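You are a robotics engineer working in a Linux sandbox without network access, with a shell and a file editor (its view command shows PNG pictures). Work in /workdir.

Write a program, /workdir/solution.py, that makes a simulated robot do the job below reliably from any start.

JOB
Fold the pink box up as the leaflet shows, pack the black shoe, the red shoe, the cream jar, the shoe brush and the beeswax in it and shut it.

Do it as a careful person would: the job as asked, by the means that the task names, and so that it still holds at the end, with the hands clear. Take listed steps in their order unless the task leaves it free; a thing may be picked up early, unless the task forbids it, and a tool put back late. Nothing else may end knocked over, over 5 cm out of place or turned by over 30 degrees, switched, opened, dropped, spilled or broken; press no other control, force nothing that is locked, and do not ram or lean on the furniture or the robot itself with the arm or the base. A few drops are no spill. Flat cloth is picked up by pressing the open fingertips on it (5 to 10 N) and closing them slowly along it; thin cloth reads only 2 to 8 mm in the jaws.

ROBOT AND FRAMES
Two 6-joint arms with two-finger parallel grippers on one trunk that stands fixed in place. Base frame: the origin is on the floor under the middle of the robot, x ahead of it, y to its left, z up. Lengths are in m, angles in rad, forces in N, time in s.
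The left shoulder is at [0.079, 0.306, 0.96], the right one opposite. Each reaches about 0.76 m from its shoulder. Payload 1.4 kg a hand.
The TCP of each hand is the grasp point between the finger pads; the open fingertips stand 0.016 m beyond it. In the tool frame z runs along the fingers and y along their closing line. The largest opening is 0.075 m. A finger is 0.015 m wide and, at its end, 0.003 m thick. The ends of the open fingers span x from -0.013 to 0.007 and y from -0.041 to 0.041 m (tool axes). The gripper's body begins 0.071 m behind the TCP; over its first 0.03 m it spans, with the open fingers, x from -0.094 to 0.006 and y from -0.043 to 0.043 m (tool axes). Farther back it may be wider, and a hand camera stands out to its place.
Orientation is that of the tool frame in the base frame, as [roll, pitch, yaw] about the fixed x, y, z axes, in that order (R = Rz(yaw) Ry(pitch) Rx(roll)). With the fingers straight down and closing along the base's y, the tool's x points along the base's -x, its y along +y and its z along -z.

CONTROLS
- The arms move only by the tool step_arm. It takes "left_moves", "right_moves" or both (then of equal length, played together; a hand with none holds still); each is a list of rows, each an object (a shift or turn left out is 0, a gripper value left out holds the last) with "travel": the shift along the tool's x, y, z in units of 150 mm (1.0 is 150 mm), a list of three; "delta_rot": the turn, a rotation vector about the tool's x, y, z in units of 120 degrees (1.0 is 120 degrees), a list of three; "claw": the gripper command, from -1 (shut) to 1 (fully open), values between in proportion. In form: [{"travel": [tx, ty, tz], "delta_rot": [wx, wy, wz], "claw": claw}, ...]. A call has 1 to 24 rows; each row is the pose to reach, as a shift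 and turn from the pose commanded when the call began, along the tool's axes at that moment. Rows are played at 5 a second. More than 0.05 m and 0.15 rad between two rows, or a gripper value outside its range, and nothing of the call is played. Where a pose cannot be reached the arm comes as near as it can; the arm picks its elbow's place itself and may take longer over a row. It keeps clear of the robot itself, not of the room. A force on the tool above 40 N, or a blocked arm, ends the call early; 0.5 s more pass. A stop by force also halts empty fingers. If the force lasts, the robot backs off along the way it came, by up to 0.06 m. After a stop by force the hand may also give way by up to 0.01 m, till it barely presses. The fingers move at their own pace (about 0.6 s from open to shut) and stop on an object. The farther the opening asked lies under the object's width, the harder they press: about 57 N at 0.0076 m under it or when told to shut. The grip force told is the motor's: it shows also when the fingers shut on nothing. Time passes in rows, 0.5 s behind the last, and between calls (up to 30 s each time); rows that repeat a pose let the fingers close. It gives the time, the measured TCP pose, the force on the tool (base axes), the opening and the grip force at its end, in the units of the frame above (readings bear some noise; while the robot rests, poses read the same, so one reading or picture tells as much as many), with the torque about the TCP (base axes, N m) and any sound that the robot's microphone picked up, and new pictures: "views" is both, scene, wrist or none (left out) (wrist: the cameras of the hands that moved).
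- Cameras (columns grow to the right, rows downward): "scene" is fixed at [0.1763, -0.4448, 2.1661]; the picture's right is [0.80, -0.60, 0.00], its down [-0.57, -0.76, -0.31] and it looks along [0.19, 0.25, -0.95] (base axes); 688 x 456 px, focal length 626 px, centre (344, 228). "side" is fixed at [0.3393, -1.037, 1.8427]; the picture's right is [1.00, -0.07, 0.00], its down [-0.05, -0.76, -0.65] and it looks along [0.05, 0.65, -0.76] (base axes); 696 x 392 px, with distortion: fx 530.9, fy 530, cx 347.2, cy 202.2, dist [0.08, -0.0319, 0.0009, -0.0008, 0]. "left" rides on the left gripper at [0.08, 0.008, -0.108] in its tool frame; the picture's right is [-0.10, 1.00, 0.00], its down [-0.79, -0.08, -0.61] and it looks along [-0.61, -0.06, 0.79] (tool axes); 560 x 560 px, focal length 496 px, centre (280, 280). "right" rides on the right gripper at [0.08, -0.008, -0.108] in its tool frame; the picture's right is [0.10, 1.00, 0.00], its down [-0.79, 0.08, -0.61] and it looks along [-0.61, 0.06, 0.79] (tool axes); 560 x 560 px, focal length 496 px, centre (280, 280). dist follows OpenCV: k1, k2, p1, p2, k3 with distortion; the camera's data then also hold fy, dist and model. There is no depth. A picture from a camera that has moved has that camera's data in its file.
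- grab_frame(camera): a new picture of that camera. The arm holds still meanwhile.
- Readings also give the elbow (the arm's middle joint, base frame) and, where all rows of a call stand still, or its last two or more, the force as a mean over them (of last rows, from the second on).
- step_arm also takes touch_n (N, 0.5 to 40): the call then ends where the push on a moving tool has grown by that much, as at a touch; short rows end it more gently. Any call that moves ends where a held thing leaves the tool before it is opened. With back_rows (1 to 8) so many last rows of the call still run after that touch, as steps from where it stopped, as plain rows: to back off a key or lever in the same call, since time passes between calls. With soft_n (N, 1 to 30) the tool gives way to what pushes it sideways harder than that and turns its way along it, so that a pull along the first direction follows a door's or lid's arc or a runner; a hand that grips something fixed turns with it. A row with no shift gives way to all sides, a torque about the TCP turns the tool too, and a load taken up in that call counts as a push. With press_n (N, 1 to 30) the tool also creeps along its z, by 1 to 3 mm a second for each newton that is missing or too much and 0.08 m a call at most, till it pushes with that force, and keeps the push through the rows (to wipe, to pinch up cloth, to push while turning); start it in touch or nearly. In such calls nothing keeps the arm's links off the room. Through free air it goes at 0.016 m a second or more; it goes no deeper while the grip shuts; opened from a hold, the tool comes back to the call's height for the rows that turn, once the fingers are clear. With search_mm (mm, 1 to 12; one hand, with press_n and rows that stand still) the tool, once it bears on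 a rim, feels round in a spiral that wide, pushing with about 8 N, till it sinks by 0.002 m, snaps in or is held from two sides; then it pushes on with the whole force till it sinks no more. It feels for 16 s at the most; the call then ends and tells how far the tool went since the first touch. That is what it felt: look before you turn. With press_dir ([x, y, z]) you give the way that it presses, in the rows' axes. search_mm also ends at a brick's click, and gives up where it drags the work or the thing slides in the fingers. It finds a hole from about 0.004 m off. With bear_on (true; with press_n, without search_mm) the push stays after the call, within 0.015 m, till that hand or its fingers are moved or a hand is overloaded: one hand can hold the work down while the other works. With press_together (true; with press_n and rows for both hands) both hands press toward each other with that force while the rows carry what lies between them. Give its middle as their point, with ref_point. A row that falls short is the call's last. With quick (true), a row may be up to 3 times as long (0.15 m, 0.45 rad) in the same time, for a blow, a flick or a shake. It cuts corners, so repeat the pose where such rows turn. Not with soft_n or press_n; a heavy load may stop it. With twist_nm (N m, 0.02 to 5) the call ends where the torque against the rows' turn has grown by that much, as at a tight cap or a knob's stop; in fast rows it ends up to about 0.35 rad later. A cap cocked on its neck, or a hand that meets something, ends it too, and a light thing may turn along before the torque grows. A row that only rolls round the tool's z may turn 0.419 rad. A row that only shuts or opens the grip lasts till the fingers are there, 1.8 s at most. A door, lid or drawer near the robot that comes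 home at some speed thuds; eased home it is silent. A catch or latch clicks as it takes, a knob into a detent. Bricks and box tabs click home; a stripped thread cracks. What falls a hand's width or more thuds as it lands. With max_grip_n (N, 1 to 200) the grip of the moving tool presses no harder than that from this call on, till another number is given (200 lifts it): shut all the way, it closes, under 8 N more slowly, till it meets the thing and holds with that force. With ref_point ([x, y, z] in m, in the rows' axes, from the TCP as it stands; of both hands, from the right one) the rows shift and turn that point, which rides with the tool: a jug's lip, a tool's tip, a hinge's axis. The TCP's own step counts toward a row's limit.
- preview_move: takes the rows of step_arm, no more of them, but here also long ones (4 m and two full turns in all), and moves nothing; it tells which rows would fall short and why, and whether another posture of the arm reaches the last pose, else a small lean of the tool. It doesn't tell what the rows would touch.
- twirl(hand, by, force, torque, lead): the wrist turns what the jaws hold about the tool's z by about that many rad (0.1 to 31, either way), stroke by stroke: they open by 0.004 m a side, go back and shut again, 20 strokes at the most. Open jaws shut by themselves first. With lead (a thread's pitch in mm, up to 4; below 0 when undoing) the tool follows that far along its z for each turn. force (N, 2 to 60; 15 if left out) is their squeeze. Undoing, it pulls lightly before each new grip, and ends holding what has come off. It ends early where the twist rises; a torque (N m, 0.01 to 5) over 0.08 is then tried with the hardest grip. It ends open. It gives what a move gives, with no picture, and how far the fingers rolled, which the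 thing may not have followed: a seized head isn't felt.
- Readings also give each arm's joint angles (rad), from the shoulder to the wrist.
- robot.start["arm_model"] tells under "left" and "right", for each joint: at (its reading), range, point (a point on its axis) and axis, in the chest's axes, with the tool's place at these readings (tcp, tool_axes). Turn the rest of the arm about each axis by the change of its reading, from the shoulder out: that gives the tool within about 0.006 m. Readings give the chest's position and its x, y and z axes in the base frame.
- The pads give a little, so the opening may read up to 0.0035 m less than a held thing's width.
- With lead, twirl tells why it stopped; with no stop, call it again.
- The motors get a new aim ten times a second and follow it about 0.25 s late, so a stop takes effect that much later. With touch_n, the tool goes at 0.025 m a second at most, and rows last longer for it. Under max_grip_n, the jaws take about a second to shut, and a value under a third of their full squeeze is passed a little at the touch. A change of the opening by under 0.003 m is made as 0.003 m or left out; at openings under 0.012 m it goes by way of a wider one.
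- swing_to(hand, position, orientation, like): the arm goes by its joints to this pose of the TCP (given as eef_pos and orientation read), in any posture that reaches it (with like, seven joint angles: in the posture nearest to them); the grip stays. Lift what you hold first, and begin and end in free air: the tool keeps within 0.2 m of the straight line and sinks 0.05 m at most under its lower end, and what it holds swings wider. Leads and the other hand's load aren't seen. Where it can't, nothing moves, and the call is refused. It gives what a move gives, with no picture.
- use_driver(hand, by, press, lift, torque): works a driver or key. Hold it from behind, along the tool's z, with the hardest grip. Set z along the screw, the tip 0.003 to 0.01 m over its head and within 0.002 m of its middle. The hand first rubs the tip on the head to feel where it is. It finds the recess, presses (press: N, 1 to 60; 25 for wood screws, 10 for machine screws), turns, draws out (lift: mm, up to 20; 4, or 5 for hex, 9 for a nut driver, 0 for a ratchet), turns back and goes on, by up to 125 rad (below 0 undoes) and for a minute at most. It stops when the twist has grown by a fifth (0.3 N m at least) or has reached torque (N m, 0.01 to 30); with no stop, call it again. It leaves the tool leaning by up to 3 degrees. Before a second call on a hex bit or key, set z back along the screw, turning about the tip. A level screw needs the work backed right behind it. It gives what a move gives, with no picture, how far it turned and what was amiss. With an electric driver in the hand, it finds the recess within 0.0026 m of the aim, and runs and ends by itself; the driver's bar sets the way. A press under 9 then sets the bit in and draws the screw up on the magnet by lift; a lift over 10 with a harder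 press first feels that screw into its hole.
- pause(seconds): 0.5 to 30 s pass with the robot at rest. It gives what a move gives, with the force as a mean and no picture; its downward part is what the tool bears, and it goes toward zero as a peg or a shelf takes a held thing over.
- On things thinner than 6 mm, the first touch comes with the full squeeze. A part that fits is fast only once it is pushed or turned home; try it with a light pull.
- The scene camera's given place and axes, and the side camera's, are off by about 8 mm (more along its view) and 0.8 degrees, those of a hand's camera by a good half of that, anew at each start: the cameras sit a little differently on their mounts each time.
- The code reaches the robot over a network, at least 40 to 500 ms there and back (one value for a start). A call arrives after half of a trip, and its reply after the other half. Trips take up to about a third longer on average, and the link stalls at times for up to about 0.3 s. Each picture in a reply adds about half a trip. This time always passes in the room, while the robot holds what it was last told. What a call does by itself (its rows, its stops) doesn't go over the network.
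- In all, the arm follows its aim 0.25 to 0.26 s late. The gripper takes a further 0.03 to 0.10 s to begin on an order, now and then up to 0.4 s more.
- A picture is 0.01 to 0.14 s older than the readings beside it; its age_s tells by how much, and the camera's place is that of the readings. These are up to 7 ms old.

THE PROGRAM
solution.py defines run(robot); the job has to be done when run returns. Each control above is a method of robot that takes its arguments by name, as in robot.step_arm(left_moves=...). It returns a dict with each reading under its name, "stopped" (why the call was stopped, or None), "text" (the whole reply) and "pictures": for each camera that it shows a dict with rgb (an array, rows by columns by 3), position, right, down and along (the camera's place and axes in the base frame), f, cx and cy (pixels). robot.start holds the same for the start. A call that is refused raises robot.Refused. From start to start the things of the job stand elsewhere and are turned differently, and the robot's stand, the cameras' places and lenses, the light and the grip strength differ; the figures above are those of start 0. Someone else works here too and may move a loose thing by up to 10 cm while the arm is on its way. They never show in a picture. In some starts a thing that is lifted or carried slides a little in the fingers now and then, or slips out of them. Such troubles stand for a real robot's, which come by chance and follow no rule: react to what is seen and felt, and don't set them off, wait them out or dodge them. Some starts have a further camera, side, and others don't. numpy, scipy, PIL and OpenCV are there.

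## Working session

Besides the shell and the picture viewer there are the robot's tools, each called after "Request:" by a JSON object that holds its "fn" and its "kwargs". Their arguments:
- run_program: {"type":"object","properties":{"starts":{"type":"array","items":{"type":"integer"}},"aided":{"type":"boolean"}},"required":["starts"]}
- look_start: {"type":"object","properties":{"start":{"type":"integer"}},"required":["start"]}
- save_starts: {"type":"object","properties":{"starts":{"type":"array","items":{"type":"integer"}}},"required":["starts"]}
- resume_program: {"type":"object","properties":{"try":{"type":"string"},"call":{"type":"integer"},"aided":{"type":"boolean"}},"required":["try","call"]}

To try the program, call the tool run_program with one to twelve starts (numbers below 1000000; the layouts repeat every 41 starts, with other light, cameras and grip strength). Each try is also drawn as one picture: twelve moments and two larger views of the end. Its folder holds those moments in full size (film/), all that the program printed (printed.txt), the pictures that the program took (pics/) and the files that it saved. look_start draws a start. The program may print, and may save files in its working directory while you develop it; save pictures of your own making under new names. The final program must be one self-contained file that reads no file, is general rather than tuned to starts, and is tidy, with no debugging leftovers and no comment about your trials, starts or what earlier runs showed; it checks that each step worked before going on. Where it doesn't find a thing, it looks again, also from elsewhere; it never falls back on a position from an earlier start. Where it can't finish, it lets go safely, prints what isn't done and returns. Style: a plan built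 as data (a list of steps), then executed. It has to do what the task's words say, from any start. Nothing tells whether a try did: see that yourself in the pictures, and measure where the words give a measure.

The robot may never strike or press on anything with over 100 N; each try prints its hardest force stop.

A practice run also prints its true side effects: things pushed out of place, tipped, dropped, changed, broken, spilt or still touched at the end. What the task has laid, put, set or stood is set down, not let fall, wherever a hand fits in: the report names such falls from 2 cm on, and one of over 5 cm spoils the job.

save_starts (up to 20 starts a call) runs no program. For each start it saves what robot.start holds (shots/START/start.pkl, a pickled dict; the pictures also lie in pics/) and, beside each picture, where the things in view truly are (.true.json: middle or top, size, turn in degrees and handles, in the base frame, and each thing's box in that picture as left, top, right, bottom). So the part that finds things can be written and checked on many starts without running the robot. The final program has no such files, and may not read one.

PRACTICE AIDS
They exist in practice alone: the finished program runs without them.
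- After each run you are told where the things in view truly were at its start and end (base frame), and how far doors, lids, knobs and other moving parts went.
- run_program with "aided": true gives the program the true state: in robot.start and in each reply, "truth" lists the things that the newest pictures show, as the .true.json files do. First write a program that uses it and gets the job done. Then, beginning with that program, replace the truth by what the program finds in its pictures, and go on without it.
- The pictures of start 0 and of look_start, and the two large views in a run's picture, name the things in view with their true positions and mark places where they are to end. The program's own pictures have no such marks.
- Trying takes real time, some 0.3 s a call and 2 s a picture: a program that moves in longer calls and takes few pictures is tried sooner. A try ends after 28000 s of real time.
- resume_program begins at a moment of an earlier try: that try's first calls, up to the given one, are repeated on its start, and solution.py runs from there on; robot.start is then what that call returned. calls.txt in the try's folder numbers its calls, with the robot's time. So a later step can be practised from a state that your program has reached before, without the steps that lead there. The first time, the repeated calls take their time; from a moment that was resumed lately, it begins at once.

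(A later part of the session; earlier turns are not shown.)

```bash
cd /workdir; grep -n "" runs/112_start287/log.txt | sed -n '/STAGE 4/,/STAGE 6/p' | cut -c1-200 | head -90; grep -n -A12 "STAGE 6" runs/112_start287/log.txt | cut -c1-220
```

```text
193:== STAGE 4 fold the front wall up, over and into its slots
194:CHECKPOINT 0348 call 348 t600 cpu29
195:== station [ 370.     0.  -172.5] 0.53
196:== leg [ 385.4   17.4 -179.4] [ 370.     0.  -172.5] 3 of 3 left
197:    see 352 left 0.59
198:    see 353 scene 0.84
199:  check ['left'] True [0.8 0. ]
200:  356 hold miss [ 0.4 -0.1  0.5] P [ 0.  -0.1 -0.1] g2.0/57 SL86 FL89 BL89
201:    see 362 scene 0.77
202:    see 362 scene 0.76
203:  survey [ 368.    -0.2 -172.6] SL90 SR88 FL90 FR90 BL91 BR90 | 361 -3 z742 yaw-173 t0  missing [] bla[3 3] red[5 5] cre[11  5] sho[11  7] bee[11  3]
204:== DO front wall score 16 at [ 368.    -0.2 -172.6] Roll l{sense-1, along0, pitch20} Hold r{}
205:== aside black shoe 9 left [436. 237. 167.] [412. 327.   0.]
206:  look black shoe 0.57 [0. 2. 0.] 78
207:  look black shoe 0.63 [1. 0. 0.] 66
208:  371 astride miss [ 0.1 -1.1  0.4] P [-0.   0.1 -0.1] g74.7/0 SL85 SR88 FL89 FR90 BL89
209:  372 gripped miss [-1.9 -0.9 -1.6] P [0.  0.1 0.9] g39.6/17 SL85 SR88 FL89 FR90 BL89
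210:  look black shoe 0.39 [  2.    0.  180.2] 59
211:  380 down miss [-0.2  1.2  0.4] P [-0.1 -0.2 -0. ] g39.6/16 SL85 FL89 FR90
212:  look black shoe 0.57 [  1.   1. 178.] 69
213:    see 390 right 1.06
214:  check ['right', 'left'] True [0.5 0.3]
215:  392 hold miss [-1.3 -0.8 -0.4] P [ -1.4   1.9 -21.7] g74.5/0 SL85 SR88 BL89 BR89
216:    see 394 left 1.00
217:  check ['left', 'right'] True [0.9 0.1]
218:  402 anch tip [90.3 -1.6] P [-7.  -0.  -1.8] g54.0/0 SL85 SR88 BL89 BR89
219:  404 rel tip [96.3  3.3] P [-0.2 -0.2 -0.1] g54.7/0 SL85 SR88 BL89 BR89
220:  411 anch tip [90.3 -1.4] P [-4.9  0.  -1.9] g54.1/0 SL85 SR88 BL89 BR89
221:  412 45 tip [64.8 57. ] P [-4.6 -0.3  0.5] g54.3/0 SL85 SR88 BL89 BR89 FW36 WT10 IW9
222:  416 95 tip [-5.1 79. ] P [-2.  -0.2  0.2] g54.5/0 FL90 FR90 BL89 BR89 FW90 WT7 IW6
223:  417 ('tip', 30, '33') tip [-18.8  74. ] P [-5.6 -0.4 -3.1] g54.2/0 FL106 FR107 BL89 BR89 FW91 WT20 IW12
224:  418 ('tip', 45, '41') tip [-23.2  70.6] P [-4.8  0.2 -4.9] g54.3/0 FL106 FR108 BL89 BR89 FW92 WT28 IW12
225:  419 ('tip', 60, '55') tip [-29.6  63.5] P [-2.8  0.1 -5.9] g54.5/0 FL105 FR108 BL89 BR89 FW92 WT43 IW12
226:  420 ('tip', 75, '67') tip [-32.1  56. ] P [-0.8  0.2 -6.9] g54.7/0 FL99 FR101 BL89 BR89 FW91 WT55 IW12
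227:  421 ('tip', 90, '85') tip [-31.7  44.1] P [ 1.1  0.2 -6.2] g54.9/1 FL96 FR92 BL89 BR89 FW90 WT75 IW12
228:  422 ('down', 36) tip [-28.9  33.7] P [ 0.6 -0.  -7.4] g42.3/1 SL90 FL89 FR89 BL89 BR89 FW86 WT95 IW14
229:  423 ('down', 31) tip [-28.6  28.7] P [ 0.6  0.1 -9.3] g42.3/1 SL90 FL90 FR90 BL89 BR89 FW87 WT98 IW18
230:  424 ('down', 25) tip [-26.7  23.8] P [ 0.4  0.2 -9.7] g42.3/1 SL90 FL90 FR90 BL89 BR89 FW88 WT98 IW28
231:  425 ('down', 19) tip [-26.2  21.2] P [ 0.4  0.3 -9.9] g42.3/1 SL90 FL90 FR90 BL89 BR89 FW88 WT98 IW34
232:  426 ('down', 13) tip [-32.  15.] P [ 2.2  0.5 -7.3] g42.5/2 SL90 FL90 FR90 BL89 BR89 FW88 WT98 IW35
233:  !! 427 stopped in row 9 (left hand): the held thing left the tool; the commanded pose is now the measured one
234:  !! 429 stopped in row 2 (left hand): the held thing left the tool; the commanded pose is now the measured one
235:  !! 431 stopped in row 2 (left hand): the held thing left the tool; the commanded pose is now the measured one
236:  434 pinched tip [-1.5  3.5] P [ -1.    0.2 -21.9] g8.5/52 SL90 FL90 FR90 BL89 BR89 FW90 WT71 IW110
237:  438 ('pushed', 15, 24.7) tip [-1.2  8. ] P [ -0.9   0.  -22.9] g8.8/25 SL90 FL90 FR90 BL89 BR89 FW90 WT75 IW105
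238:  !! 442 heard: click, click
239:  442 ('pushed', 13, 12.0) tip [-1.2 -0.2] P [ -0.6  -0.5 -20. ] g9.2/12 SL90 FL90 FR90 BL89 BR89 FW90 WT82 IW99
240:  444 rel tip [ 1.  68.8] P [-0.  -0.1  0.6] g28.1/0 SL90 FL90 FR90 BL89 BR89 FW89 WT81 IW98
241:    see 449 scene 0.87
242:  survey [ 366.2    3.1 -172.5] SL93 SR88 FL86 FR90 BL91 BR90 FW90 WT80 IW100 | 361 -1 z741 yaw-173 t0  missing [] red[6 5] cre[12  5] sho[11  7] bee[12  3] bla[3 2]
243:== STAGE 5 raise the back wall with the lid
244:CHECKPOINT 0449 call 449 t793 cpu35
245:== DO back wall score 22 at [ 366.2    3.1 -172.5] LidStroke r{sense1, along-60, pitch0} FrontPinch l{}
246:    see 454 left 1.00
247:  check ['left', 'right'] True [1.6 0. ]
248:  458 hold miss [ 1.2  1.3 -0.6] P [ 0.1 -0.   0. ] g8.6/57 SL90 FL90 FR90 BL89 FW90 WT82 IW99
249:    see 460 right 0.81
250:  check ['right', 'left'] True [0.6 0.1]
251:  461 tilt miss [ 1.3  2.4 -0.2] P [ 0.1 -0.5 -0.4] g8.6/57 SL90 FL90 BL89 FW90 WT82 IW99
252:  463 under tip [194.1   7.6] P [0.3 0.1 0.4] g0.0/44 SL90 FL90 BL89 FW90 WT82 IW99
253:  464 34 tip [167.2  94.4] P [-1.5  0.3  0.6] g0.0/44 SL90 FL90 BL89 FW90 WT82 IW99 LID11
254:  466 top tip [-18.7 181.9] P [-1.2  0.1 -0.6] g0.0/44 SL90 FL90 BL89 FW90 WT82 IW99 LID11 FLAP2
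255:  469 back tip [149.6 166.3] P [-0.3  0.1 -0.4] g0.0/44 SL90 FL90 BL89 FW90 WT82 IW99
256:    see 475 scene 0.85
257:  survey [ 368.8    5.7 -172.8] SL93 SR88 FL86 FR90 BL91 BR90 FW90 WT80 IW100 BW41 | 363 3 z741 yaw-173 t0  missing [] red[6 4] cre[12  5] sho[11  6] bee[12  3] bla[3 2]
258:== STAGE 6 fold the lid's wings in
258:== STAGE 6 fold the lid's wings in
259-CHECKPOINT 0475 call 475 t843 cpu36
260-== station [430.   0. 120.] 0.13
261-== leg [ 368.8    5.7 -172.8] [430.   0. 120.] 15 of 15 left
262-    see 478 left 0.96
263-  check ['left'] True [1.2 0. ]
264-  480 hold miss [-0.6 -0.3  0.1] P [0.1 0.3 0.2] g0.0/44 SR90 FL90 FR90 BR89 FW89 WT81 IW98 BW29
265-Setback: the hand did not get hold of the box
266-    see 489 scene 0.06
267-    see 489 scene 0.58
268-    see 489 scene 0.59
269-    see 489 scene 0.58
270-  survey [346.5   4.  165. ] SL93 SR88 FL86 FR87 BL91 BR90 FW90 WT80 IW100 BW40 LID2 | 339 4 z751 yaw165 t8  missing [] red[6 4] cre[12  5] sho[11  6] bee[12  3] bla[3 2]
```

```bash
cd /workdir; cat src/f_plan.py; cat dev.py | head -120
```

```text
# ---------------------------------------------------------------- arranging the two arms

FINGER_END = 6.3            # half the width of a fingertip
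ENOUGH = 22.0               # more room than this is worth nothing
FRONT = family("front wall") + ["left front ear", "right front ear"]


class Way:
    """A way to use one hand on the box. It is laid out in the box's frame, and then given to an arm."""

    cost = 0.0

    def given(self, arm, box):
        way = copy.copy(self)
        way.arm, way.frame = arm, box @ self.frame
        return way

    def follow(self, before, after):
        """Go along with the box when it turns out to be a little elsewhere."""
        self.frame = after @ inverse(before) @ self.frame

    def prelude(self):
        """Poses to go through before a hold is taken."""
        return []

    def miss(self):
        """How far the fingertip is from where it was sent, in the base frame."""
        return self.arm.goal.point(self.arm.tool()) - self.arm.goal.point()


class Finger(Way):
    """One finger, steered in the cross-section of a crease: x outward and z up from the hinge line."""

    def __init__(self, frame, sense, pitch, along=0.0):
        self.frame, self.sense, self.along, self.pitch = frame, sense, along, pitch
        self.cost = abs(pitch) / 8

    def at(self, x, z, lean, gap, force=(0, 0), inner=False):
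        """The outer finger's tip, or the inner one's, at a point; lean tips the hand outward."""
        spot = np.array([-FINGER_END * np.sign(self.pitch), self.sense * (gap if inner else -gap) / 2, TIP])
        turn = ry(lean) @ rz(90 * self.sense) @ DOWN @ ry(self.pitch)
        return Pose(self.frame @ shift(x, self.along, z) @ turn @ shift(*-spot), gap,
                    self.frame[:3, :3] @ (force[0], 0, force[1]), spot)

    def place(self):
        return self.arm.goal.point(inverse(self.frame) @ self.arm.tool())[::2]

    def push(self):
        return (self.arm.push() @ self.frame[:3, :3])[::2]


class Hold(Way):
    """Both open fingertips pressing the blank to the table."""

    def __init__(self, spot, roll, lean, force, gap=OPEN):
        self.frame, self.turn = shift(*spot, CARD), rz(roll) @ DOWN @ ry(lean)
        self.spot = np.array([-FINGER_END * np.sign(lean), 0, TIP])
        self.force, self.gap, self.cost = force, gap, abs(lean) / 15

    def at(self, height, share=0.0):
        return Pose(self.frame @ shift(z=height) @ self.turn @ shift(*-self.spot), self.gap,
                    self.frame[:3, :3] @ self.force * share, self.spot)

    def outline(self):
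        return [self.at(65), self.at(32), self.at(0), self.at(0, 1)]


def holds(spots, rolls, force):
    return [Hold(spot, roll + flip, lean, force)
            for spot in spots for roll in rolls for flip in (0, 180) for lean in (-30, -15, 0, 15, 30)]


class Pinch(Way):
    """The jaws hold an upright wall from above."""

    THICKNESS = CARD

    def __init__(self, wall, roll, lean):
        self.frame, self.wall, self.lean, self.cost = np.eye(4), wall, lean, abs(lean) / 10
        self.turn = rz(roll) @ DOWN @ ry(lean) @ shift(z=-TIP)

    def at(self, height, share=0.0):
        return Pose(self.frame @ self.wall @ self.turn @ shift(z=-height), (self.THICKNESS + 18) * (1 - share))

    def outline(self):
        return [self.at(55), self.at(28), self.at(0), self.at(0, 1)]


class FrontPinch(Pinch):
    """A pinch on the doubled front wall. It squeezes the inner wall up a little, so that is first pressed down."""

    THICKNESS, TOP = 9.6, 45.0

    def prelude(self):
        rise = self.TOP - self.wall[2, 3] + FINGER_END * abs(sin(self.lean))
        on_top = shift(*1.5 * self.frame[:3, 1]) @ self.at(rise / cos(self.lean)).tool
        opened, shut = (Pose(shift(z=8) @ on_top, gap) for gap in (self.at(0).gap, 0.0))
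        return [opened, shut, shut, Pose(on_top), *[Pose(on_top, 0.0, (0, 0, -11))] * 3, shut, opened, opened]


def pinches(kind, walls):
    return [kind(wall, roll, lean) for wall in walls for roll in (0, 180) for lean in (-30, -15, 0, 15, 30)]


def front_pinches(*places, height=31):
    return pinches(FrontPinch, [shift(x, -67.4, height) for x in places])


def nearby(points, poses, distance):
    places = poses.tool[..., :3, 3].reshape(-1, 3)
    return points[((points > places.min(0) - distance) & (points < places.max(0) + distance)).all(1)]


def sweep(arm, poses, obstacles, tall=NOTHING, spare=-3):
    """Pose by pose, the room that an arm has, and the balls that it fills: truly, as read and as commanded."""
    world, hand = arm.cell.world, arm.hand
    expected, command, room = arm.plan(poses)
    frames = links(hand, np.stack([expected + world.offsets(hand), expected, command], -2))
    filled = balls(frames, poses.gap[..., None])
    filled[..., 0, :, :] = apply(world.stand(hand), filled[..., 0, :, :])
    tips = apply(poses.tool, np.multiply.outer(poses.gap, [(0, 0.5, 0), (0, -0.5, 0)]) + (0, 0, TIP))
    rooms = [room, 100 - length(frames[6][..., 2, :3, 3] - frames[6][..., 1, :3, 3]),
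             (distance_to(ROUND_BEAM, filled[..., ::2, :, :]) - np.maximum(RADII, 8)).min((-1, -2)),
             np.where((tips[..., 2] < TABLE + 3.5) | (poses.force[..., 2:] < -6), arm.cell.inside_table(tips), ENOUGH).min(-1),
             hand_clearance(poses.tool, poses.gap, nearby(obstacles, poses, 220)) + spare]
    tall = np.r_[tall, obstacles[obstacles[:, 2] > TABLE + 70]]
    if len(tall):
        distances = cKDTree(tall).query(filled[..., 0, BEHIND_HAND, :], distance_upper_bound=110)[0]
        rooms.append((distances - RADII[BEHIND_HAND]).min(-1))
    return np.minimum(np.min(rooms, 0), ENOUGH), filled


def between(these, those):
    """The least room between the balls of two arms: truly, and as the robot reckons when it moves either."""
    these, those = these[..., (0, 2, 1, 2), :, :] - (350, 0, 900), those[..., (0, 1, 2, 2), :, :] - (350, 0, 900)
    these, those = these.astype(np.float32), those.astype(np.float32)
    squares = (these ** 2).sum(-1)[..., None] + (those ** 2).sum(-1)[..., None, :] - 2 * these @ those.swapaxes(-1, -2)
    return (np.sqrt(abs(squares)) - np.maximum(RADII[:, None] + RADII, 10)).min((-1, -2, -3))


class Ways:
    """Those of some ways for which the box itself leaves room. It is given as points, at once or for each pose."""

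    def __init__(self, ways, points):
        poses = stack([stack(way.outline()) for way in ways])
        stages = points if isinstance(points, list) else [points] * poses.gap.shape[1]
        room = np.min([hand_clearance(poses.tool[:, i], poses.gap[:, i], stage) + 3 for i, stage in enumerate(stages)], 0)
        room, self.body = np.minimum(room, hand_bottom(poses.tool, poses.gap).min(1)), np.r_[stages[0], stages[-2]]
        self.ways, self.poses = np.array(ways)[room > 0], poses[room > 0]
        self.room, self.tall = np.minimum(room[room > 0] * 2, ENOUGH), self.body[self.body[:, 2] > 70][::3]

    def open_to(self, arm, box, obstacles, spare=-3):
        """The ways that an arm can go when the box is at a place, as (way, room, balls) and the best first."""
        poses = self.poses.moved(box)
        index = np.flatnonzero(slack(solve(arm.hand, poses.tool)).min(1) > -3)
        off_beam = 2.5 * distance_to(BEAM, apply(box, self.body[::2])).min(initial=ENOUGH) - 5 if len(index) else 0
        if off_beam <= 0:
            return []
        room, filled = sweep(arm, poses[index], obstacles, apply(box, self.tall), spare)
        found = zip(self.ways[index], np.minimum(room.min(1), self.room[index]).clip(max=off_beam), filled)
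        return sorted([option for option in found if option[1] > 0], key=lambda option: option[0].cost - option[1])


def pair_up(arm, box, work, help, least):
    """An arm's best working way, with the best way for the other one to help if that is wanted: (score, ways)."""
    cell, best, helpers = arm.cell, (least, []), None
    other = cell.arms[OTHER[arm.hand]]
    for way, room, filled in work.open_to(arm, box, cell.fixtures):
        if room - way.cost <= best[0]:
            break
        if help is None:
            return room - way.cost, [way.given(arm, box)]
        helpers = help.open_to(other, box, cell.fixtures) if helpers is None else helpers
        hopes = np.array([min(room, its_room) - way.cost - helper.cost for helper, its_room, _ in helpers])
        for first in range(0, len(helpers), 12):
            group = [i for i in np.argsort(-hopes, kind="stable")[first:first + 12] if hopes[i] > best[0]]
            if not group:
                break
            theirs = np.array([helpers[i][2] for i in group])
            spare = np.minimum(between(filled, theirs[:, -1:]).min(1), between(filled[:1], theirs[:, :-1]).min(1))
            scores = np.minimum(hopes[group], spare - way.cost - [helpers[i][0].cost for i in group])
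            if scores.max() > best[0]:
                best = scores.max(), [way.given(arm, box), helpers[group[scores.argmax()]][0].given(other, box)]
    return best


def arrange(cell, phases, box, least):
    """The best score above the least, and the ways, for one hand to work through phases given as (work, help)."""
    best = least, []
    for arm in cell.arms.values():
        score, ways = ENOUGH, []
        for work, help in phases:
            its_score, its_ways = pair_up(arm, box, work, help, best[0])
            score, ways = min(score, its_score), ways + its_ways
            if not its_ways:
                break
        else:
            best = score, ways
    return best
import pickle, base64, sys, time
np.set_printoptions(precision=1, suppress=True, linewidth=200)
SHORT = {'pink box '+k: v for k, v in {'left side':'SL','right side':'SR','left front ear':'FL','right front ear':'FR','left back ear':'BL','right back ear':'BR','front wall':'FW','wall top':'WT','inner wall':'IW','back wall':'BW','lid':'LID','left lid wing':'WL','right lid wing':'WR','lid flap':'FLAP'}.items()}
class DEV: truth = {}; seen = []; calls = 0; cell = None; resume = None; stage = 0; until = 99; log = None; views = True; t0 = time.process_time()
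_print = print
def print(*a, **k):
    """Everything goes to log.txt; only the outline is printed."""
    if DEV.log is None: DEV.log = open('log.txt', 'w')
    _print(*a, file=DEV.log, flush=True)
    if not str(a[0]).startswith(('  ', ' ', '==', 'CHECK')): _print(*a)
def _take(r):
    if r.get('truth'): DEV.seen = [t['name'] for t in r['truth']]
    for t in r.get('truth') or []: DEV.truth[t['name']] = t
_call = Cell.call
def _devcall(s, name, **a):
    DEV.calls += 1; DEV.cell = s
    try: r = _call(s, name, **a)
    except s.robot.Refused as e: print('  REFUSED', DEV.calls, name, str(e)[:200]); raise
    _take(r)
    for l in r['text'].split('\n'):
        if name != 'preview_move' and not l.startswith(('left_', 'right_', 'time', 'chest', 'taken', 'stops so far', 'left joints allow', 'right joints allow')) and l.strip(): print('  !!', DEV.calls, l[:200])
    return r
Cell.call = _devcall
_look = Cell.look
def _devlook(s, camera):
    v = _look(s, camera); w = s.world
    if DEV.views: pickle.dump(dict(camera=camera, focal=v.focal, centre=v.centre, mount=v.mount, joints=getattr(v, 'joints', None), gap=getattr(v, 'gap', None), state=w.state, cov=w.covariance.astype(np.float64), truth=dict(DEV.truth), seen=DEV.seen, call=DEV.calls, things=dict(s.things), packed=dict(s.packed), png=cv2.imencode('.png', v.raw)[1]), open('view_%04d.pkl' % DEV.calls, 'wb'))
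    return v
Cell.look = _devlook
_vinit = View.__init__
def _devview(s, camera, picture, arm=None): _vinit(s, camera, picture, arm); s.raw = picture['rgb']
View.__init__ = _devview
_see_box = World.see_box
def _devsee(s, view, *a, **k):
    r = _see_box(s, view, *a, **k); print('    see', DEV.calls, view.camera, '%.2f' % r); return r
World.see_box = _devsee
def now(name):
    k = 'pink box '+name.replace(' wing', ' lid wing'); return DEV.truth[k]['now'] if k in DEV.seen else np.nan
def hinges(): return ' '.join('%s%.0f' % (v, DEV.truth[k]['now']) for k, v in SHORT.items() if k in DEV.seen and abs(DEV.truth[k]['now']) > 1.5)
def believed(w): return ' '.join('%s%.0f' % (v, w.angle(k[9:].replace('lid wing', 'wing'))) for k, v in SHORT.items() if abs(w.angle(k[9:].replace('lid wing', 'wing'))) > 1.5)
def truebox():
    b = DEV.truth.get('pink box'); return '%.0f %.0f z%.0f yaw%.0f t%s' % (*np.array(b['centre'])*1000, b['yaw'], b['tilt']) if b else ''
def thing_errors(cell):
    poses = {**cell.things, **{n: cell.world.box() @ p for n, p in cell.packed.items()}}
    return ' '.join('%s%s' % (n[:3], np.round(p[:2, 3] - np.array(DEV.truth[n]['centre'][:2]) * 1000).astype(int)) for n, p in poses.items() if n in DEV.seen)
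def checkpoint(cell, name):
    d = dict(world=cell.world.__dict__, arms={h: {k: (v.__dict__ if k == 'goal' else v) for k, v in a.__dict__.items() if k not in ('cell', 'sent')} for h, a in cell.arms.items()}, calls=DEV.calls, time=cell.readings['time'], stage=DEV.stage, truth=DEV.truth, extra={k: v for k, v in cell.__dict__.items() if k not in ('robot', 'readings', 'world', 'arms')})
    pickle.dump(d, open('ck_%s.pkl' % name, 'wb')); print('CHECKPOINT', name, 'call', DEV.calls, 't%.0f' % cell.readings['time'], 'cpu%.0f' % (time.process_time() - DEV.t0))
def begin(robot):
    _take(robot.start); cell = Cell(robot); DEV.cell = cell
    if DEV.resume:
        d = min((pickle.loads(base64.b64decode(r)) for r in DEV.resume), key=lambda d: abs(d.get('time', 0) - robot.start['time']) * ('time' in d) + sum(1000 * abs(np.array(t['centre']) - d['truth'][t['name']]['centre']).sum() for t in robot.start.get('truth') or [] if 'centre' in t and t['name'] in d['truth'])); cell.world.__dict__.update(d['world']); DEV.calls = d['calls']; DEV.stage = d.get('stage', 0); DEV.truth = {**d['truth'], **DEV.truth}; cell.__dict__.update(d['extra'])
        for h, a in d['arms'].items():
            g = Pose(None); g.__dict__.update(a['goal']); cell.arms[h].__dict__.update(a, goal=g)
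    return cell
def skip(cell, index, title):
    if index < DEV.stage or index > DEV.until: return True
    DEV.stage = index; print('== STAGE', index, title)
_easiest = easiest_first
def _deveasiest(cell, steps):
    checkpoint(cell, '%04d' % DEV.calls); return _easiest(cell, steps)
PLAN = [(t, _deveasiest if a is _easiest else a, s) for t, a, s in PLAN]
def note(step, score, ways):
    def par(way): return type(way).__name__ + ' ' + way.arm.hand[0] + str({k: round(float(v)) for k, v in way.__dict__.items() if k in ('sense', 'pitch', 'along', 'ahead', 'skew')}).replace("'", '').replace(': ', '') + ('%s c%.0f' % (way.kind, way.cost) if hasattr(way, 'kind') else '')
    print('== DO', step.name, 'score %.0f' % score, 'at', DEV.cell.world.state[:3], *map(par, ways))
def show(tag, f):
    if hasattr(f, 'place'): print(' ', DEV.calls, tag, 'tip', f.place(), 'P', f.arm.push() @ f.frame[:3,:3], 'g%.1f/%.0f' % (f.arm.gap(), f.arm.reading('grasp_force')), hinges())
    else: print(' ', DEV.calls, tag, 'miss', (f.arm.tool()-f.arm.goal.tool)[:3,3], 'P', f.arm.push(), 'g%.1f/%.0f' % (f.arm.gap(), f.arm.reading('grasp_force')), hinges())
```

```bash
cd /workdir; sed -n '470,490p' runs/112_start287/calls.txt | cut -c1-300; ls runs/112_start287 | head -80 | tr '\n' ' '; cat vdev.py | head -60
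```

```text
470 838.6 s swing_to
471 839.9 s step_arm
472 841.5 s swing_to
473 843.2 s step_arm
474 843.4 s grab_frame
475 852.9 s swing_to
476 854.1 s pause
477 854.3 s grab_frame
478 856.1 s step_arm
479 861.9 s step_arm
480 863.4 s step_arm
481 864.9 s step_arm
482 866.2 s step_arm
483 867.5 s step_arm
484 868.9 s step_arm
485 870.2 s step_arm
486 872.3 s swing_to
487 873.6 s step_arm
488 873.7 s grab_frame
489 883.6 s grab_frame
490 892.9 s grab_frame
calls.txt ck_0091.pkl ck_0185.pkl ck_0220.pkl ck_0237.pkl ck_0255.pkl ck_0275.pkl ck_0308.pkl ck_0328.pkl ck_0348.pkl ck_0449.pkl ck_0475.pkl ck_0489.pkl ck_0490.pkl ck_0491.pkl ck_0492.pkl ck_0493.pkl ck_0494.pkl ck_0495.pkl ck_0496.pkl ck_0497.pkl ck_0498.pkl ck_0499.pkl ck_0500.pkl ck_0501.pkl film film.png log.txt pics printed.txt solution.py view_0003.pkl view_0007.pkl view_0010.pkl view_0014.pkl view_0017.pkl view_0021.pkl view_0025.pkl view_0028.pkl view_0030.pkl view_0031.pkl view_0032.pkl view_0035.pkl view_0039.pkl view_0042.pkl view_0052.pkl view_0053.pkl view_0056.pkl view_0060.pkl view_0064.pkl view_0068.pkl view_0072.pkl view_0075.pkl view_0078.pkl view_0080.pkl view_0081.pkl view_0091.pkl view_0097.pkl view_0107.pkl view_0111.pkl view_0116.pkl view_0124.pkl view_0129.pkl view_0132.pkl view_0138.pkl view_0147.pkl view_0151.pkl view_0155.pkl view_0185.pkl view_0190.pkl view_0194.pkl view_0220.pkl view_0223.pkl view_0237.pkl view_0241.pkl view_0255.pkl view_0259.pkl view_0264.pkl view_0275.pkl view_0279.pkl import pickle,glob,json,sys,os
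os.environ['OMP_NUM_THREADS']='1'
exec('\n'.join(l for f in sorted(glob.glob('/workdir/src/*.py')) for l in open(f).read().split('\n') if not l.endswith('#D')))
np.set_printoptions(precision=1,suppress=True,linewidth=200)
def start_view(n):
    s=pickle.load(open(f'shots/{n}/start.pkl','rb')); v=View('scene',s['pictures']['scene']); v.raw=s['pictures']['scene']['rgb']
    T={t['name']:t for t in json.load(open(f'shots/{n}/pics/000_scene.true.json'))['things']}
    return s,v,T
def saved_view(f):
    d=pickle.load(open(f,'rb')); rgb=d['rgb'] if 'rgb' in d else cv2.imdecode(d['png'],1)
    v=View(d['camera'],dict(f=d['focal'],cx=d['centre'][0],cy=d['centre'][1],right=(1,0,0),down=(0,1,0),along=(0,0,1),position=(0,0,0),rgb=rgb))
    v.mount,v.joints,v.gap,v.raw=d['mount'],d['joints'],d['gap'],rgb
    W=World(); W.state,W.covariance=d['state'].copy(),d['cov'].copy()
    return v,W,d
def V(run,start,call): return saved_view(f'runs/{run:03d}_start{start}/view_{call:04d}.pkl')
def mont(I,cols,name='v/a.png',size=None):
    I=[np.clip(i,0,255).astype(np.uint8) for i in I]; I=[i if i.ndim==3 else np.dstack([i]*3) for i in I]
    size=size or I[0].shape[1::-1]; I=[cv2.resize(i,size,interpolation=cv2.INTER_AREA) if i.shape[1::-1]!=size else i for i in I]; I+=[I[0]*0]*(-len(I)%cols)
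    cv2.imwrite(name,np.vstack([np.hstack(I[k:k+cols]) for k in range(0,len(I),cols)])[...,::-1])
def overlay(v,W,k=1):
    im=cv2.resize(v.raw,None,fx=k,fy=k,interpolation=cv2.INTER_CUBIC); tc=inverse(W.camera(v))
    for n,p in W.panels().items():
        pts=apply(tc@p,[(x,y,1.5) for x,y in PANELS[n][3]])
        if (pts[:,2]>20).all(): cv2.polylines(im,[np.round(((v.pixels(pts)+.5)*k-.5)*16).astype(np.int32)],True,(0,255,0),1,cv2.LINE_AA,4)
    return im
def crop(v,W,centre,half,k=3,im=None):
    c=v.pixels(apply(inverse(W.camera(v)),np.array(centre,float)))
    return cv2.resize(cv2.getRectSubPix(v.raw if im is None else im,(2*half,2*half),tuple(map(float,c))),None,fx=k,fy=k,interpolation=cv2.INTER_CUBIC)
def cal_view(n,Ws=[None]):
    if Ws[0] is None: Ws[0]=pickle.load(open('v/worlds.pkl','rb'))
    s,v,T=start_view(n); W=World(); W.state,W.covariance=Ws[0][n][0].copy(),Ws[0][n][1].copy(); return s,v,T,W
def true_pose(t,name):
    x,y,z=np.array(t['centre'])*1000; return shift(x,y,z-THINGS[name][2]/2)@rz(t['yaw']+(90 if 'shoe' in name[-4:] else 0))
```

```bash
cd /workdir; cat > t_tmp.py <<'E'
from vdev import *
I=[]
for c in (475,478,489,501):
    try:
        v,W,d=V(112,287,c)
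    except Exception as e:
        print(c,e); continue
    if v.camera=='scene':
        I.append(crop(v,W,apply(W.box(),(0,40,30)),110,k=3))
    else: I.append(cv2.resize(v.raw,(660,660))[::-1,::-1])
mont(I,2,size=(660,660))
E
python3 t_tmp.py; ls runs/112_start287/view_04[6-9]* runs/112_start287/view_05*
```

```text
runs/112_start287/view_0460.pkl
runs/112_start287/view_0475.pkl
runs/112_start287/view_0478.pkl
runs/112_start287/view_0489.pkl
runs/112_start287/view_0490.pkl
runs/112_start287/view_0491.pkl
runs/112_start287/view_0492.pkl
runs/112_start287/view_0493.pkl
runs/112_start287/view_0494.pkl
runs/112_start287/view_0495.pkl
runs/112_start287/view_0496.pkl
runs/112_start287/view_0497.pkl
runs/112_start287/view_0498.pkl
runs/112_start287/view_0499.pkl
runs/112_start287/view_0500.pkl
runs/112_start287/view_0501.pkl
runs/112_start287/view_0502.pkl
```

View /workdir/v/a.png

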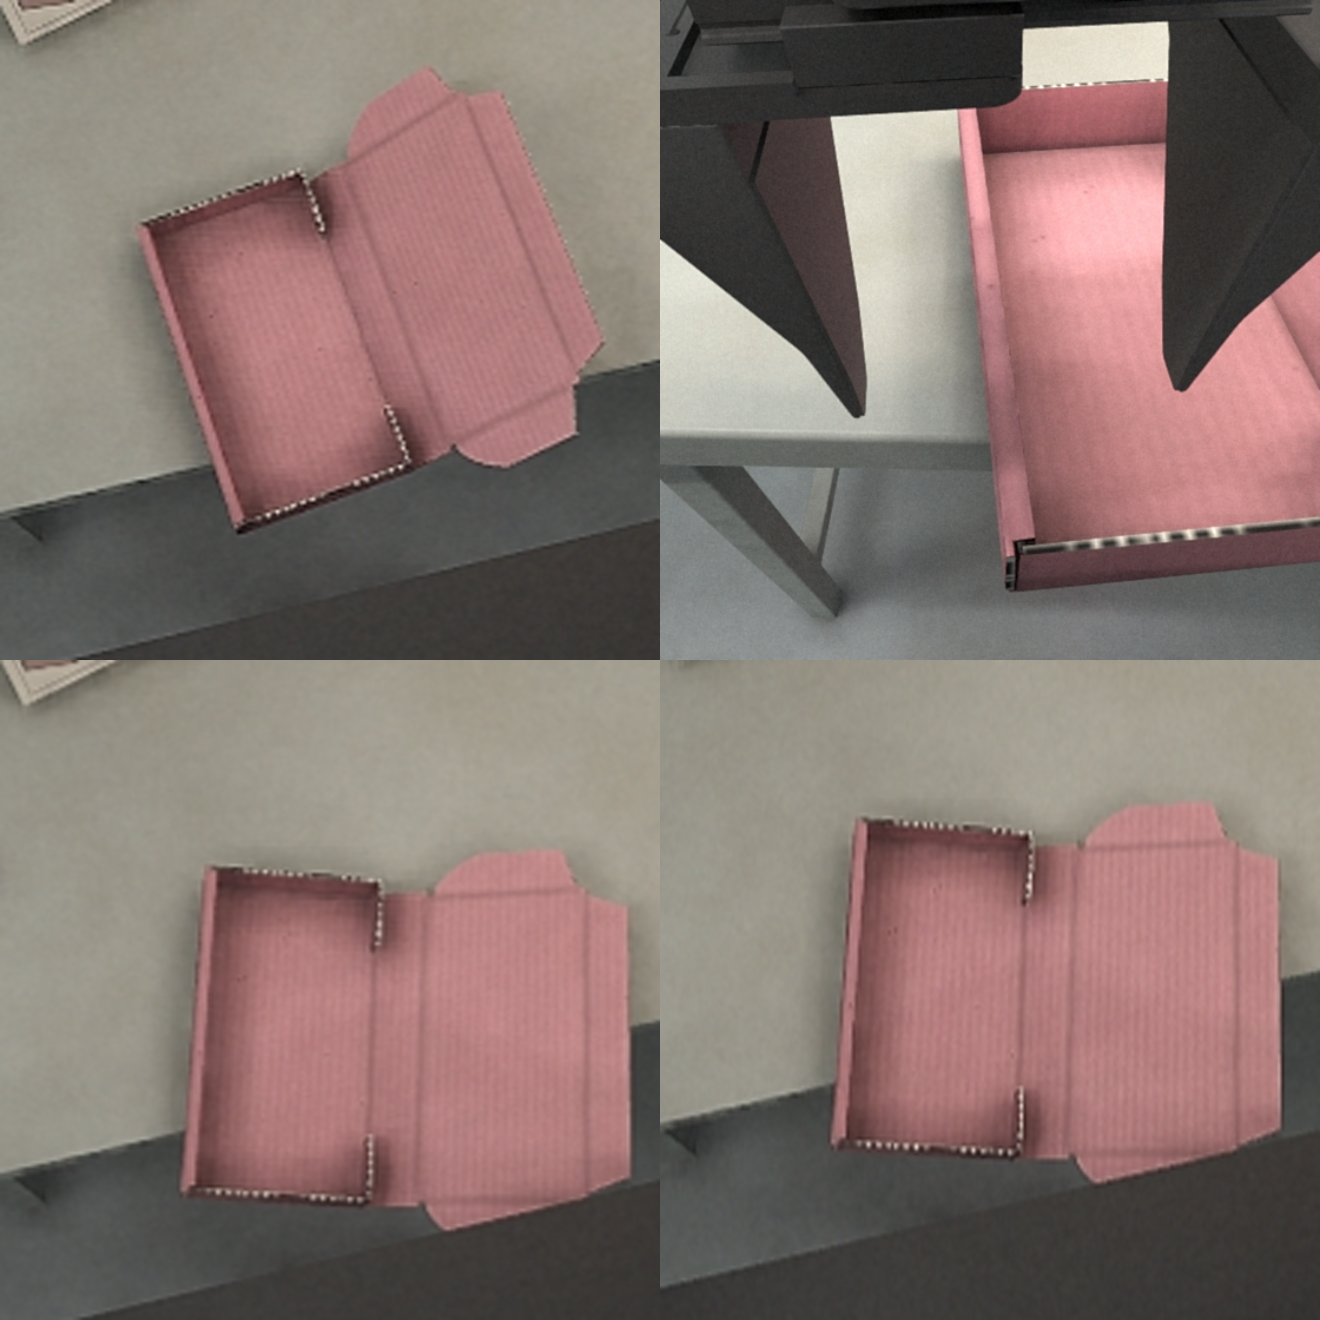

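```bash
cd /workdir; grep -n "open_to" src/*.py | cut -c1-160; grep -v "    see " runs/112_start325/log.txt | cut -c1-210 | sed -n '1,60p'
```

```text
src/f_plan.py:152:    def open_to(self, arm, box, obstacles, spare=-3):
src/f_plan.py:168:    for way, room, filled in work.open_to(arm, box, cell.fixtures):
src/f_plan.py:173:        helpers = help.open_to(other, box, cell.fixtures) if helpers is None else helpers
src/h_pack.py:47:            found = {arm: picks.open_to(arm, pose, obstacles, -3 if plain else 4) for arm in cell.arms.values()}
src/h_pack.py:63:            for place, room, _ in places.open_to(arm, goal, obstacles, spare):
src/h_pack.py:243:                    for kind in kinds for arm in cell.arms.values() for way, room, _ in kind.open_to(arm, frame, obstacles)]
src/i_move.py:118:            rooms = {way: min(room, rooms[way]) for way, room, _ in ways.open_to(arm, box, cell.fixtures) if way in rooms and room > 5}
== STAGE 0 calibrate the arms
  survey [ 470.  -201.8    0.5]  | 474 -204 z741 yaw1 t0  missing [] bla[-3  0] red[-4  2] cre[-4  1] sho[-4 -1] bee[-4 -2]
Setback: the left arm's calibration did not come out
  survey [ 473.5 -205.     0.6]  | 474 -204 z741 yaw1 t0  missing [] bla[ 1 -3] red[ 0 -1] cre[-1 -2] sho[ 0 -4] bee[-1 -5]
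  survey [ 474.1 -205.6    0.6]  | 474 -204 z741 yaw1 t0  missing [] bla[ 1 -4] red[ 0 -2] cre[ 0 -3] sho[ 0 -4] bee[ 0 -5]
  survey [ 473.3 -204.5    0.7]  | 474 -204 z741 yaw1 t0  missing [] bla[ 0 -3] red[-1  0] cre[-1 -2] sho[ 0 -4] bee[-1 -4]
  survey [ 473.4 -204.6    0.7]  | 474 -204 z741 yaw1 t0  missing [] bla[ 0 -3] red[-1 -1] cre[ 0 -2] sho[ 0 -3] bee[ 0 -4]
  survey [ 476.1 -201.7    0.8]  | 474 -204 z741 yaw1 t0  missing [] bla[2 0] red[0 3] cre[3 1] sho[3 0] bee[ 3 -1]
== STAGE 1 bring the things within reach
== STAGE 2 fold up the sides
CHECKPOINT 0085 call 85 t91 cpu12
== station [ 400. -135.  105.] 1.92
== leg [ 476.1 -201.7    0.8] [ 439.9 -169.9   50.4] 11 of 22 [(array([-105.,   88.]), 30), (array([ 100., -140.]), 30)]
  check ('left', 'right') True [1.4 0.1]
  survey [ 451.6 -168.5   44.3]  | 453 -170 z742 yaw44 t0  missing [] bla[2 0] red[0 3] cre[3 1] sho[3 0] bee[ 3 -1]
== leg [ 451.6 -168.5   44.3] [ 404.  -137.6  100.3] 13 of 14 [(array([-105.,   88.]), 30), (array([-100., -140.]), 15)]
  check ('left', 'right') True [1.8 0.3]
  survey [ 417.6 -128.    95.6]  | 419 -127 z742 yaw95 t0  missing [] bla[1 1] red[0 3] cre[3 1] sho[4 0] bee[ 3 -1]
== leg [ 417.6 -128.    95.6] [ 400. -135.  105.] 3 of 3 [(array([105., -91.]), 15), (array([-142.,   88.]), 0)]
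  check ('left', 'right') True [2.  0.1]
  survey [ 403.6 -132.   104.2]  | 403 -131 z742 yaw104 t0  missing [] bla[2 1] red[0 3] cre[4 1] sho[4 0] bee[ 3 -1]
== DO right side score 20 at [ 403.6 -132.   104.2] SideStroke l{sense-1, along0, pitch10} Hold r{}
  check ['right', 'left'] True [2.1 0.3]
  136 hold miss [-1.2  0.8 -1.5] P [ -0.6   1.1 -22.2] g74.8/0 
  check ['left', 'right'] True [1.5 0.4]
  145 anch tip [41.  -0.8] P [-10.8  -0.   -2.1] g75.0/1 
  146 10 tip [40.6  5.6] P [-10.9  -0.3   1.3] g75.0/0 SR8
  147 14 tip [40.1  7.6] P [-10.8  -0.2   2.1] g75.0/0 SR10
  148 18 tip [39.6  8.9] P [-10.9  -0.3   3. ] g75.0/0 SR12
  149 22 tip [39.6  8.8] P [-10.7  -0.5   3.4] g75.0/0 SR12
  150 26 tip [39.6  9.5] P [-10.8  -0.2   3.5] g75.0/0 SR14
  151 30 tip [39.2 10.5] P [-11.   -0.1   3.3] g75.0/0 SR15
  152 34 tip [38.6 13. ] P [-10.4  -0.2   2.9] g75.0/0 SR19
  153 38 tip [38.  14.1] P [-9.5 -0.2  3.3] g75.0/0 SR20
  162 anch tip [41.2 -0.9] P [-7.7 -0.1 -2. ] g75.0/0 SR5
  163 up tip [ 2.8 37.3] P [-4.2  0.2  0.1] g75.0/0 SR90
  survey [ 404.7 -132.5  104.1] SR46 | 404 -132 z741 yaw104 t0  missing [] bla[2 1] red[0 3] cre[4 1] sho[4 1] bee[ 4 -1]
CHECKPOINT 0169 call 169 t236 cpu20
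== DO right side score 13 at [ 404.7 -132.5  104.1] Clamp r{sense-1, along0, pitch0}
  check ['right'] True [1.8 0.1]
  176 astride tip [18.2 13.2] P [-0.3  0.7 -0.1] g46.9/0 SR45
  !! 178 stopped in row 2 (right hand): the held thing left the tool; the commanded pose is now the measured one
  179 clamped tip [-1.  20.6] P [ 0.7  0.3 -2.2] g2.4/34 SR78
  squeezed 3.7
  squeezed 3.6
  squeezed 3.6
  184 over tip [-19.6  15.9] P [ 4.8 -0.9 -4.3] g2.2/50 SR148 FR-28 BR-28
  186 rel tip [ 7.3 76. ] P [-0.   0.1  0.6] g24.1/0 SR88 FR-13 BR-13
  survey [ 405.6 -128.8  103.6] SR84 FR-13 BR-15 | 405 -129 z742 yaw103 t0  missing [] bla[2 1] red[0 3] cre[4 1] sho[5 0] bee[ 4 -1]
CHECKPOINT 0189 call 189 t275 cpu20
== station [400. 120.  75.] 1.06
== leg [ 405.6 -128.8  103.6] [400. 120.  75.] 14 of 14 left
Setback: there is no place to put the black shoe aside
  survey [ 406.1 -127.3  103.5] SR82 FR-13 BR-14 | 405 -129 z742 yaw103 t0  missing [] bla[2 1] red[1 3] cre[4 2] sho[5 0] bee[4 0]
CHECKPOINT 0190 call 190 t275 cpu23
== station [ 406.1 -127.3  103.5] 0.95
== DO left side score 11 at [ 406.1 -127.3  103.5] SideStroke r{sense1, along0, pitch10} Hold l{}
  check ['left', 'right'] True [2.2 0. ]
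  198 hold miss [-1.9 -1.2 -2.4] P [  0.6  -1.8 -22.2] g74.8/0 SR88 FR-13 BR-13
  check ['right', 'left'] True [1.  0.1]
```

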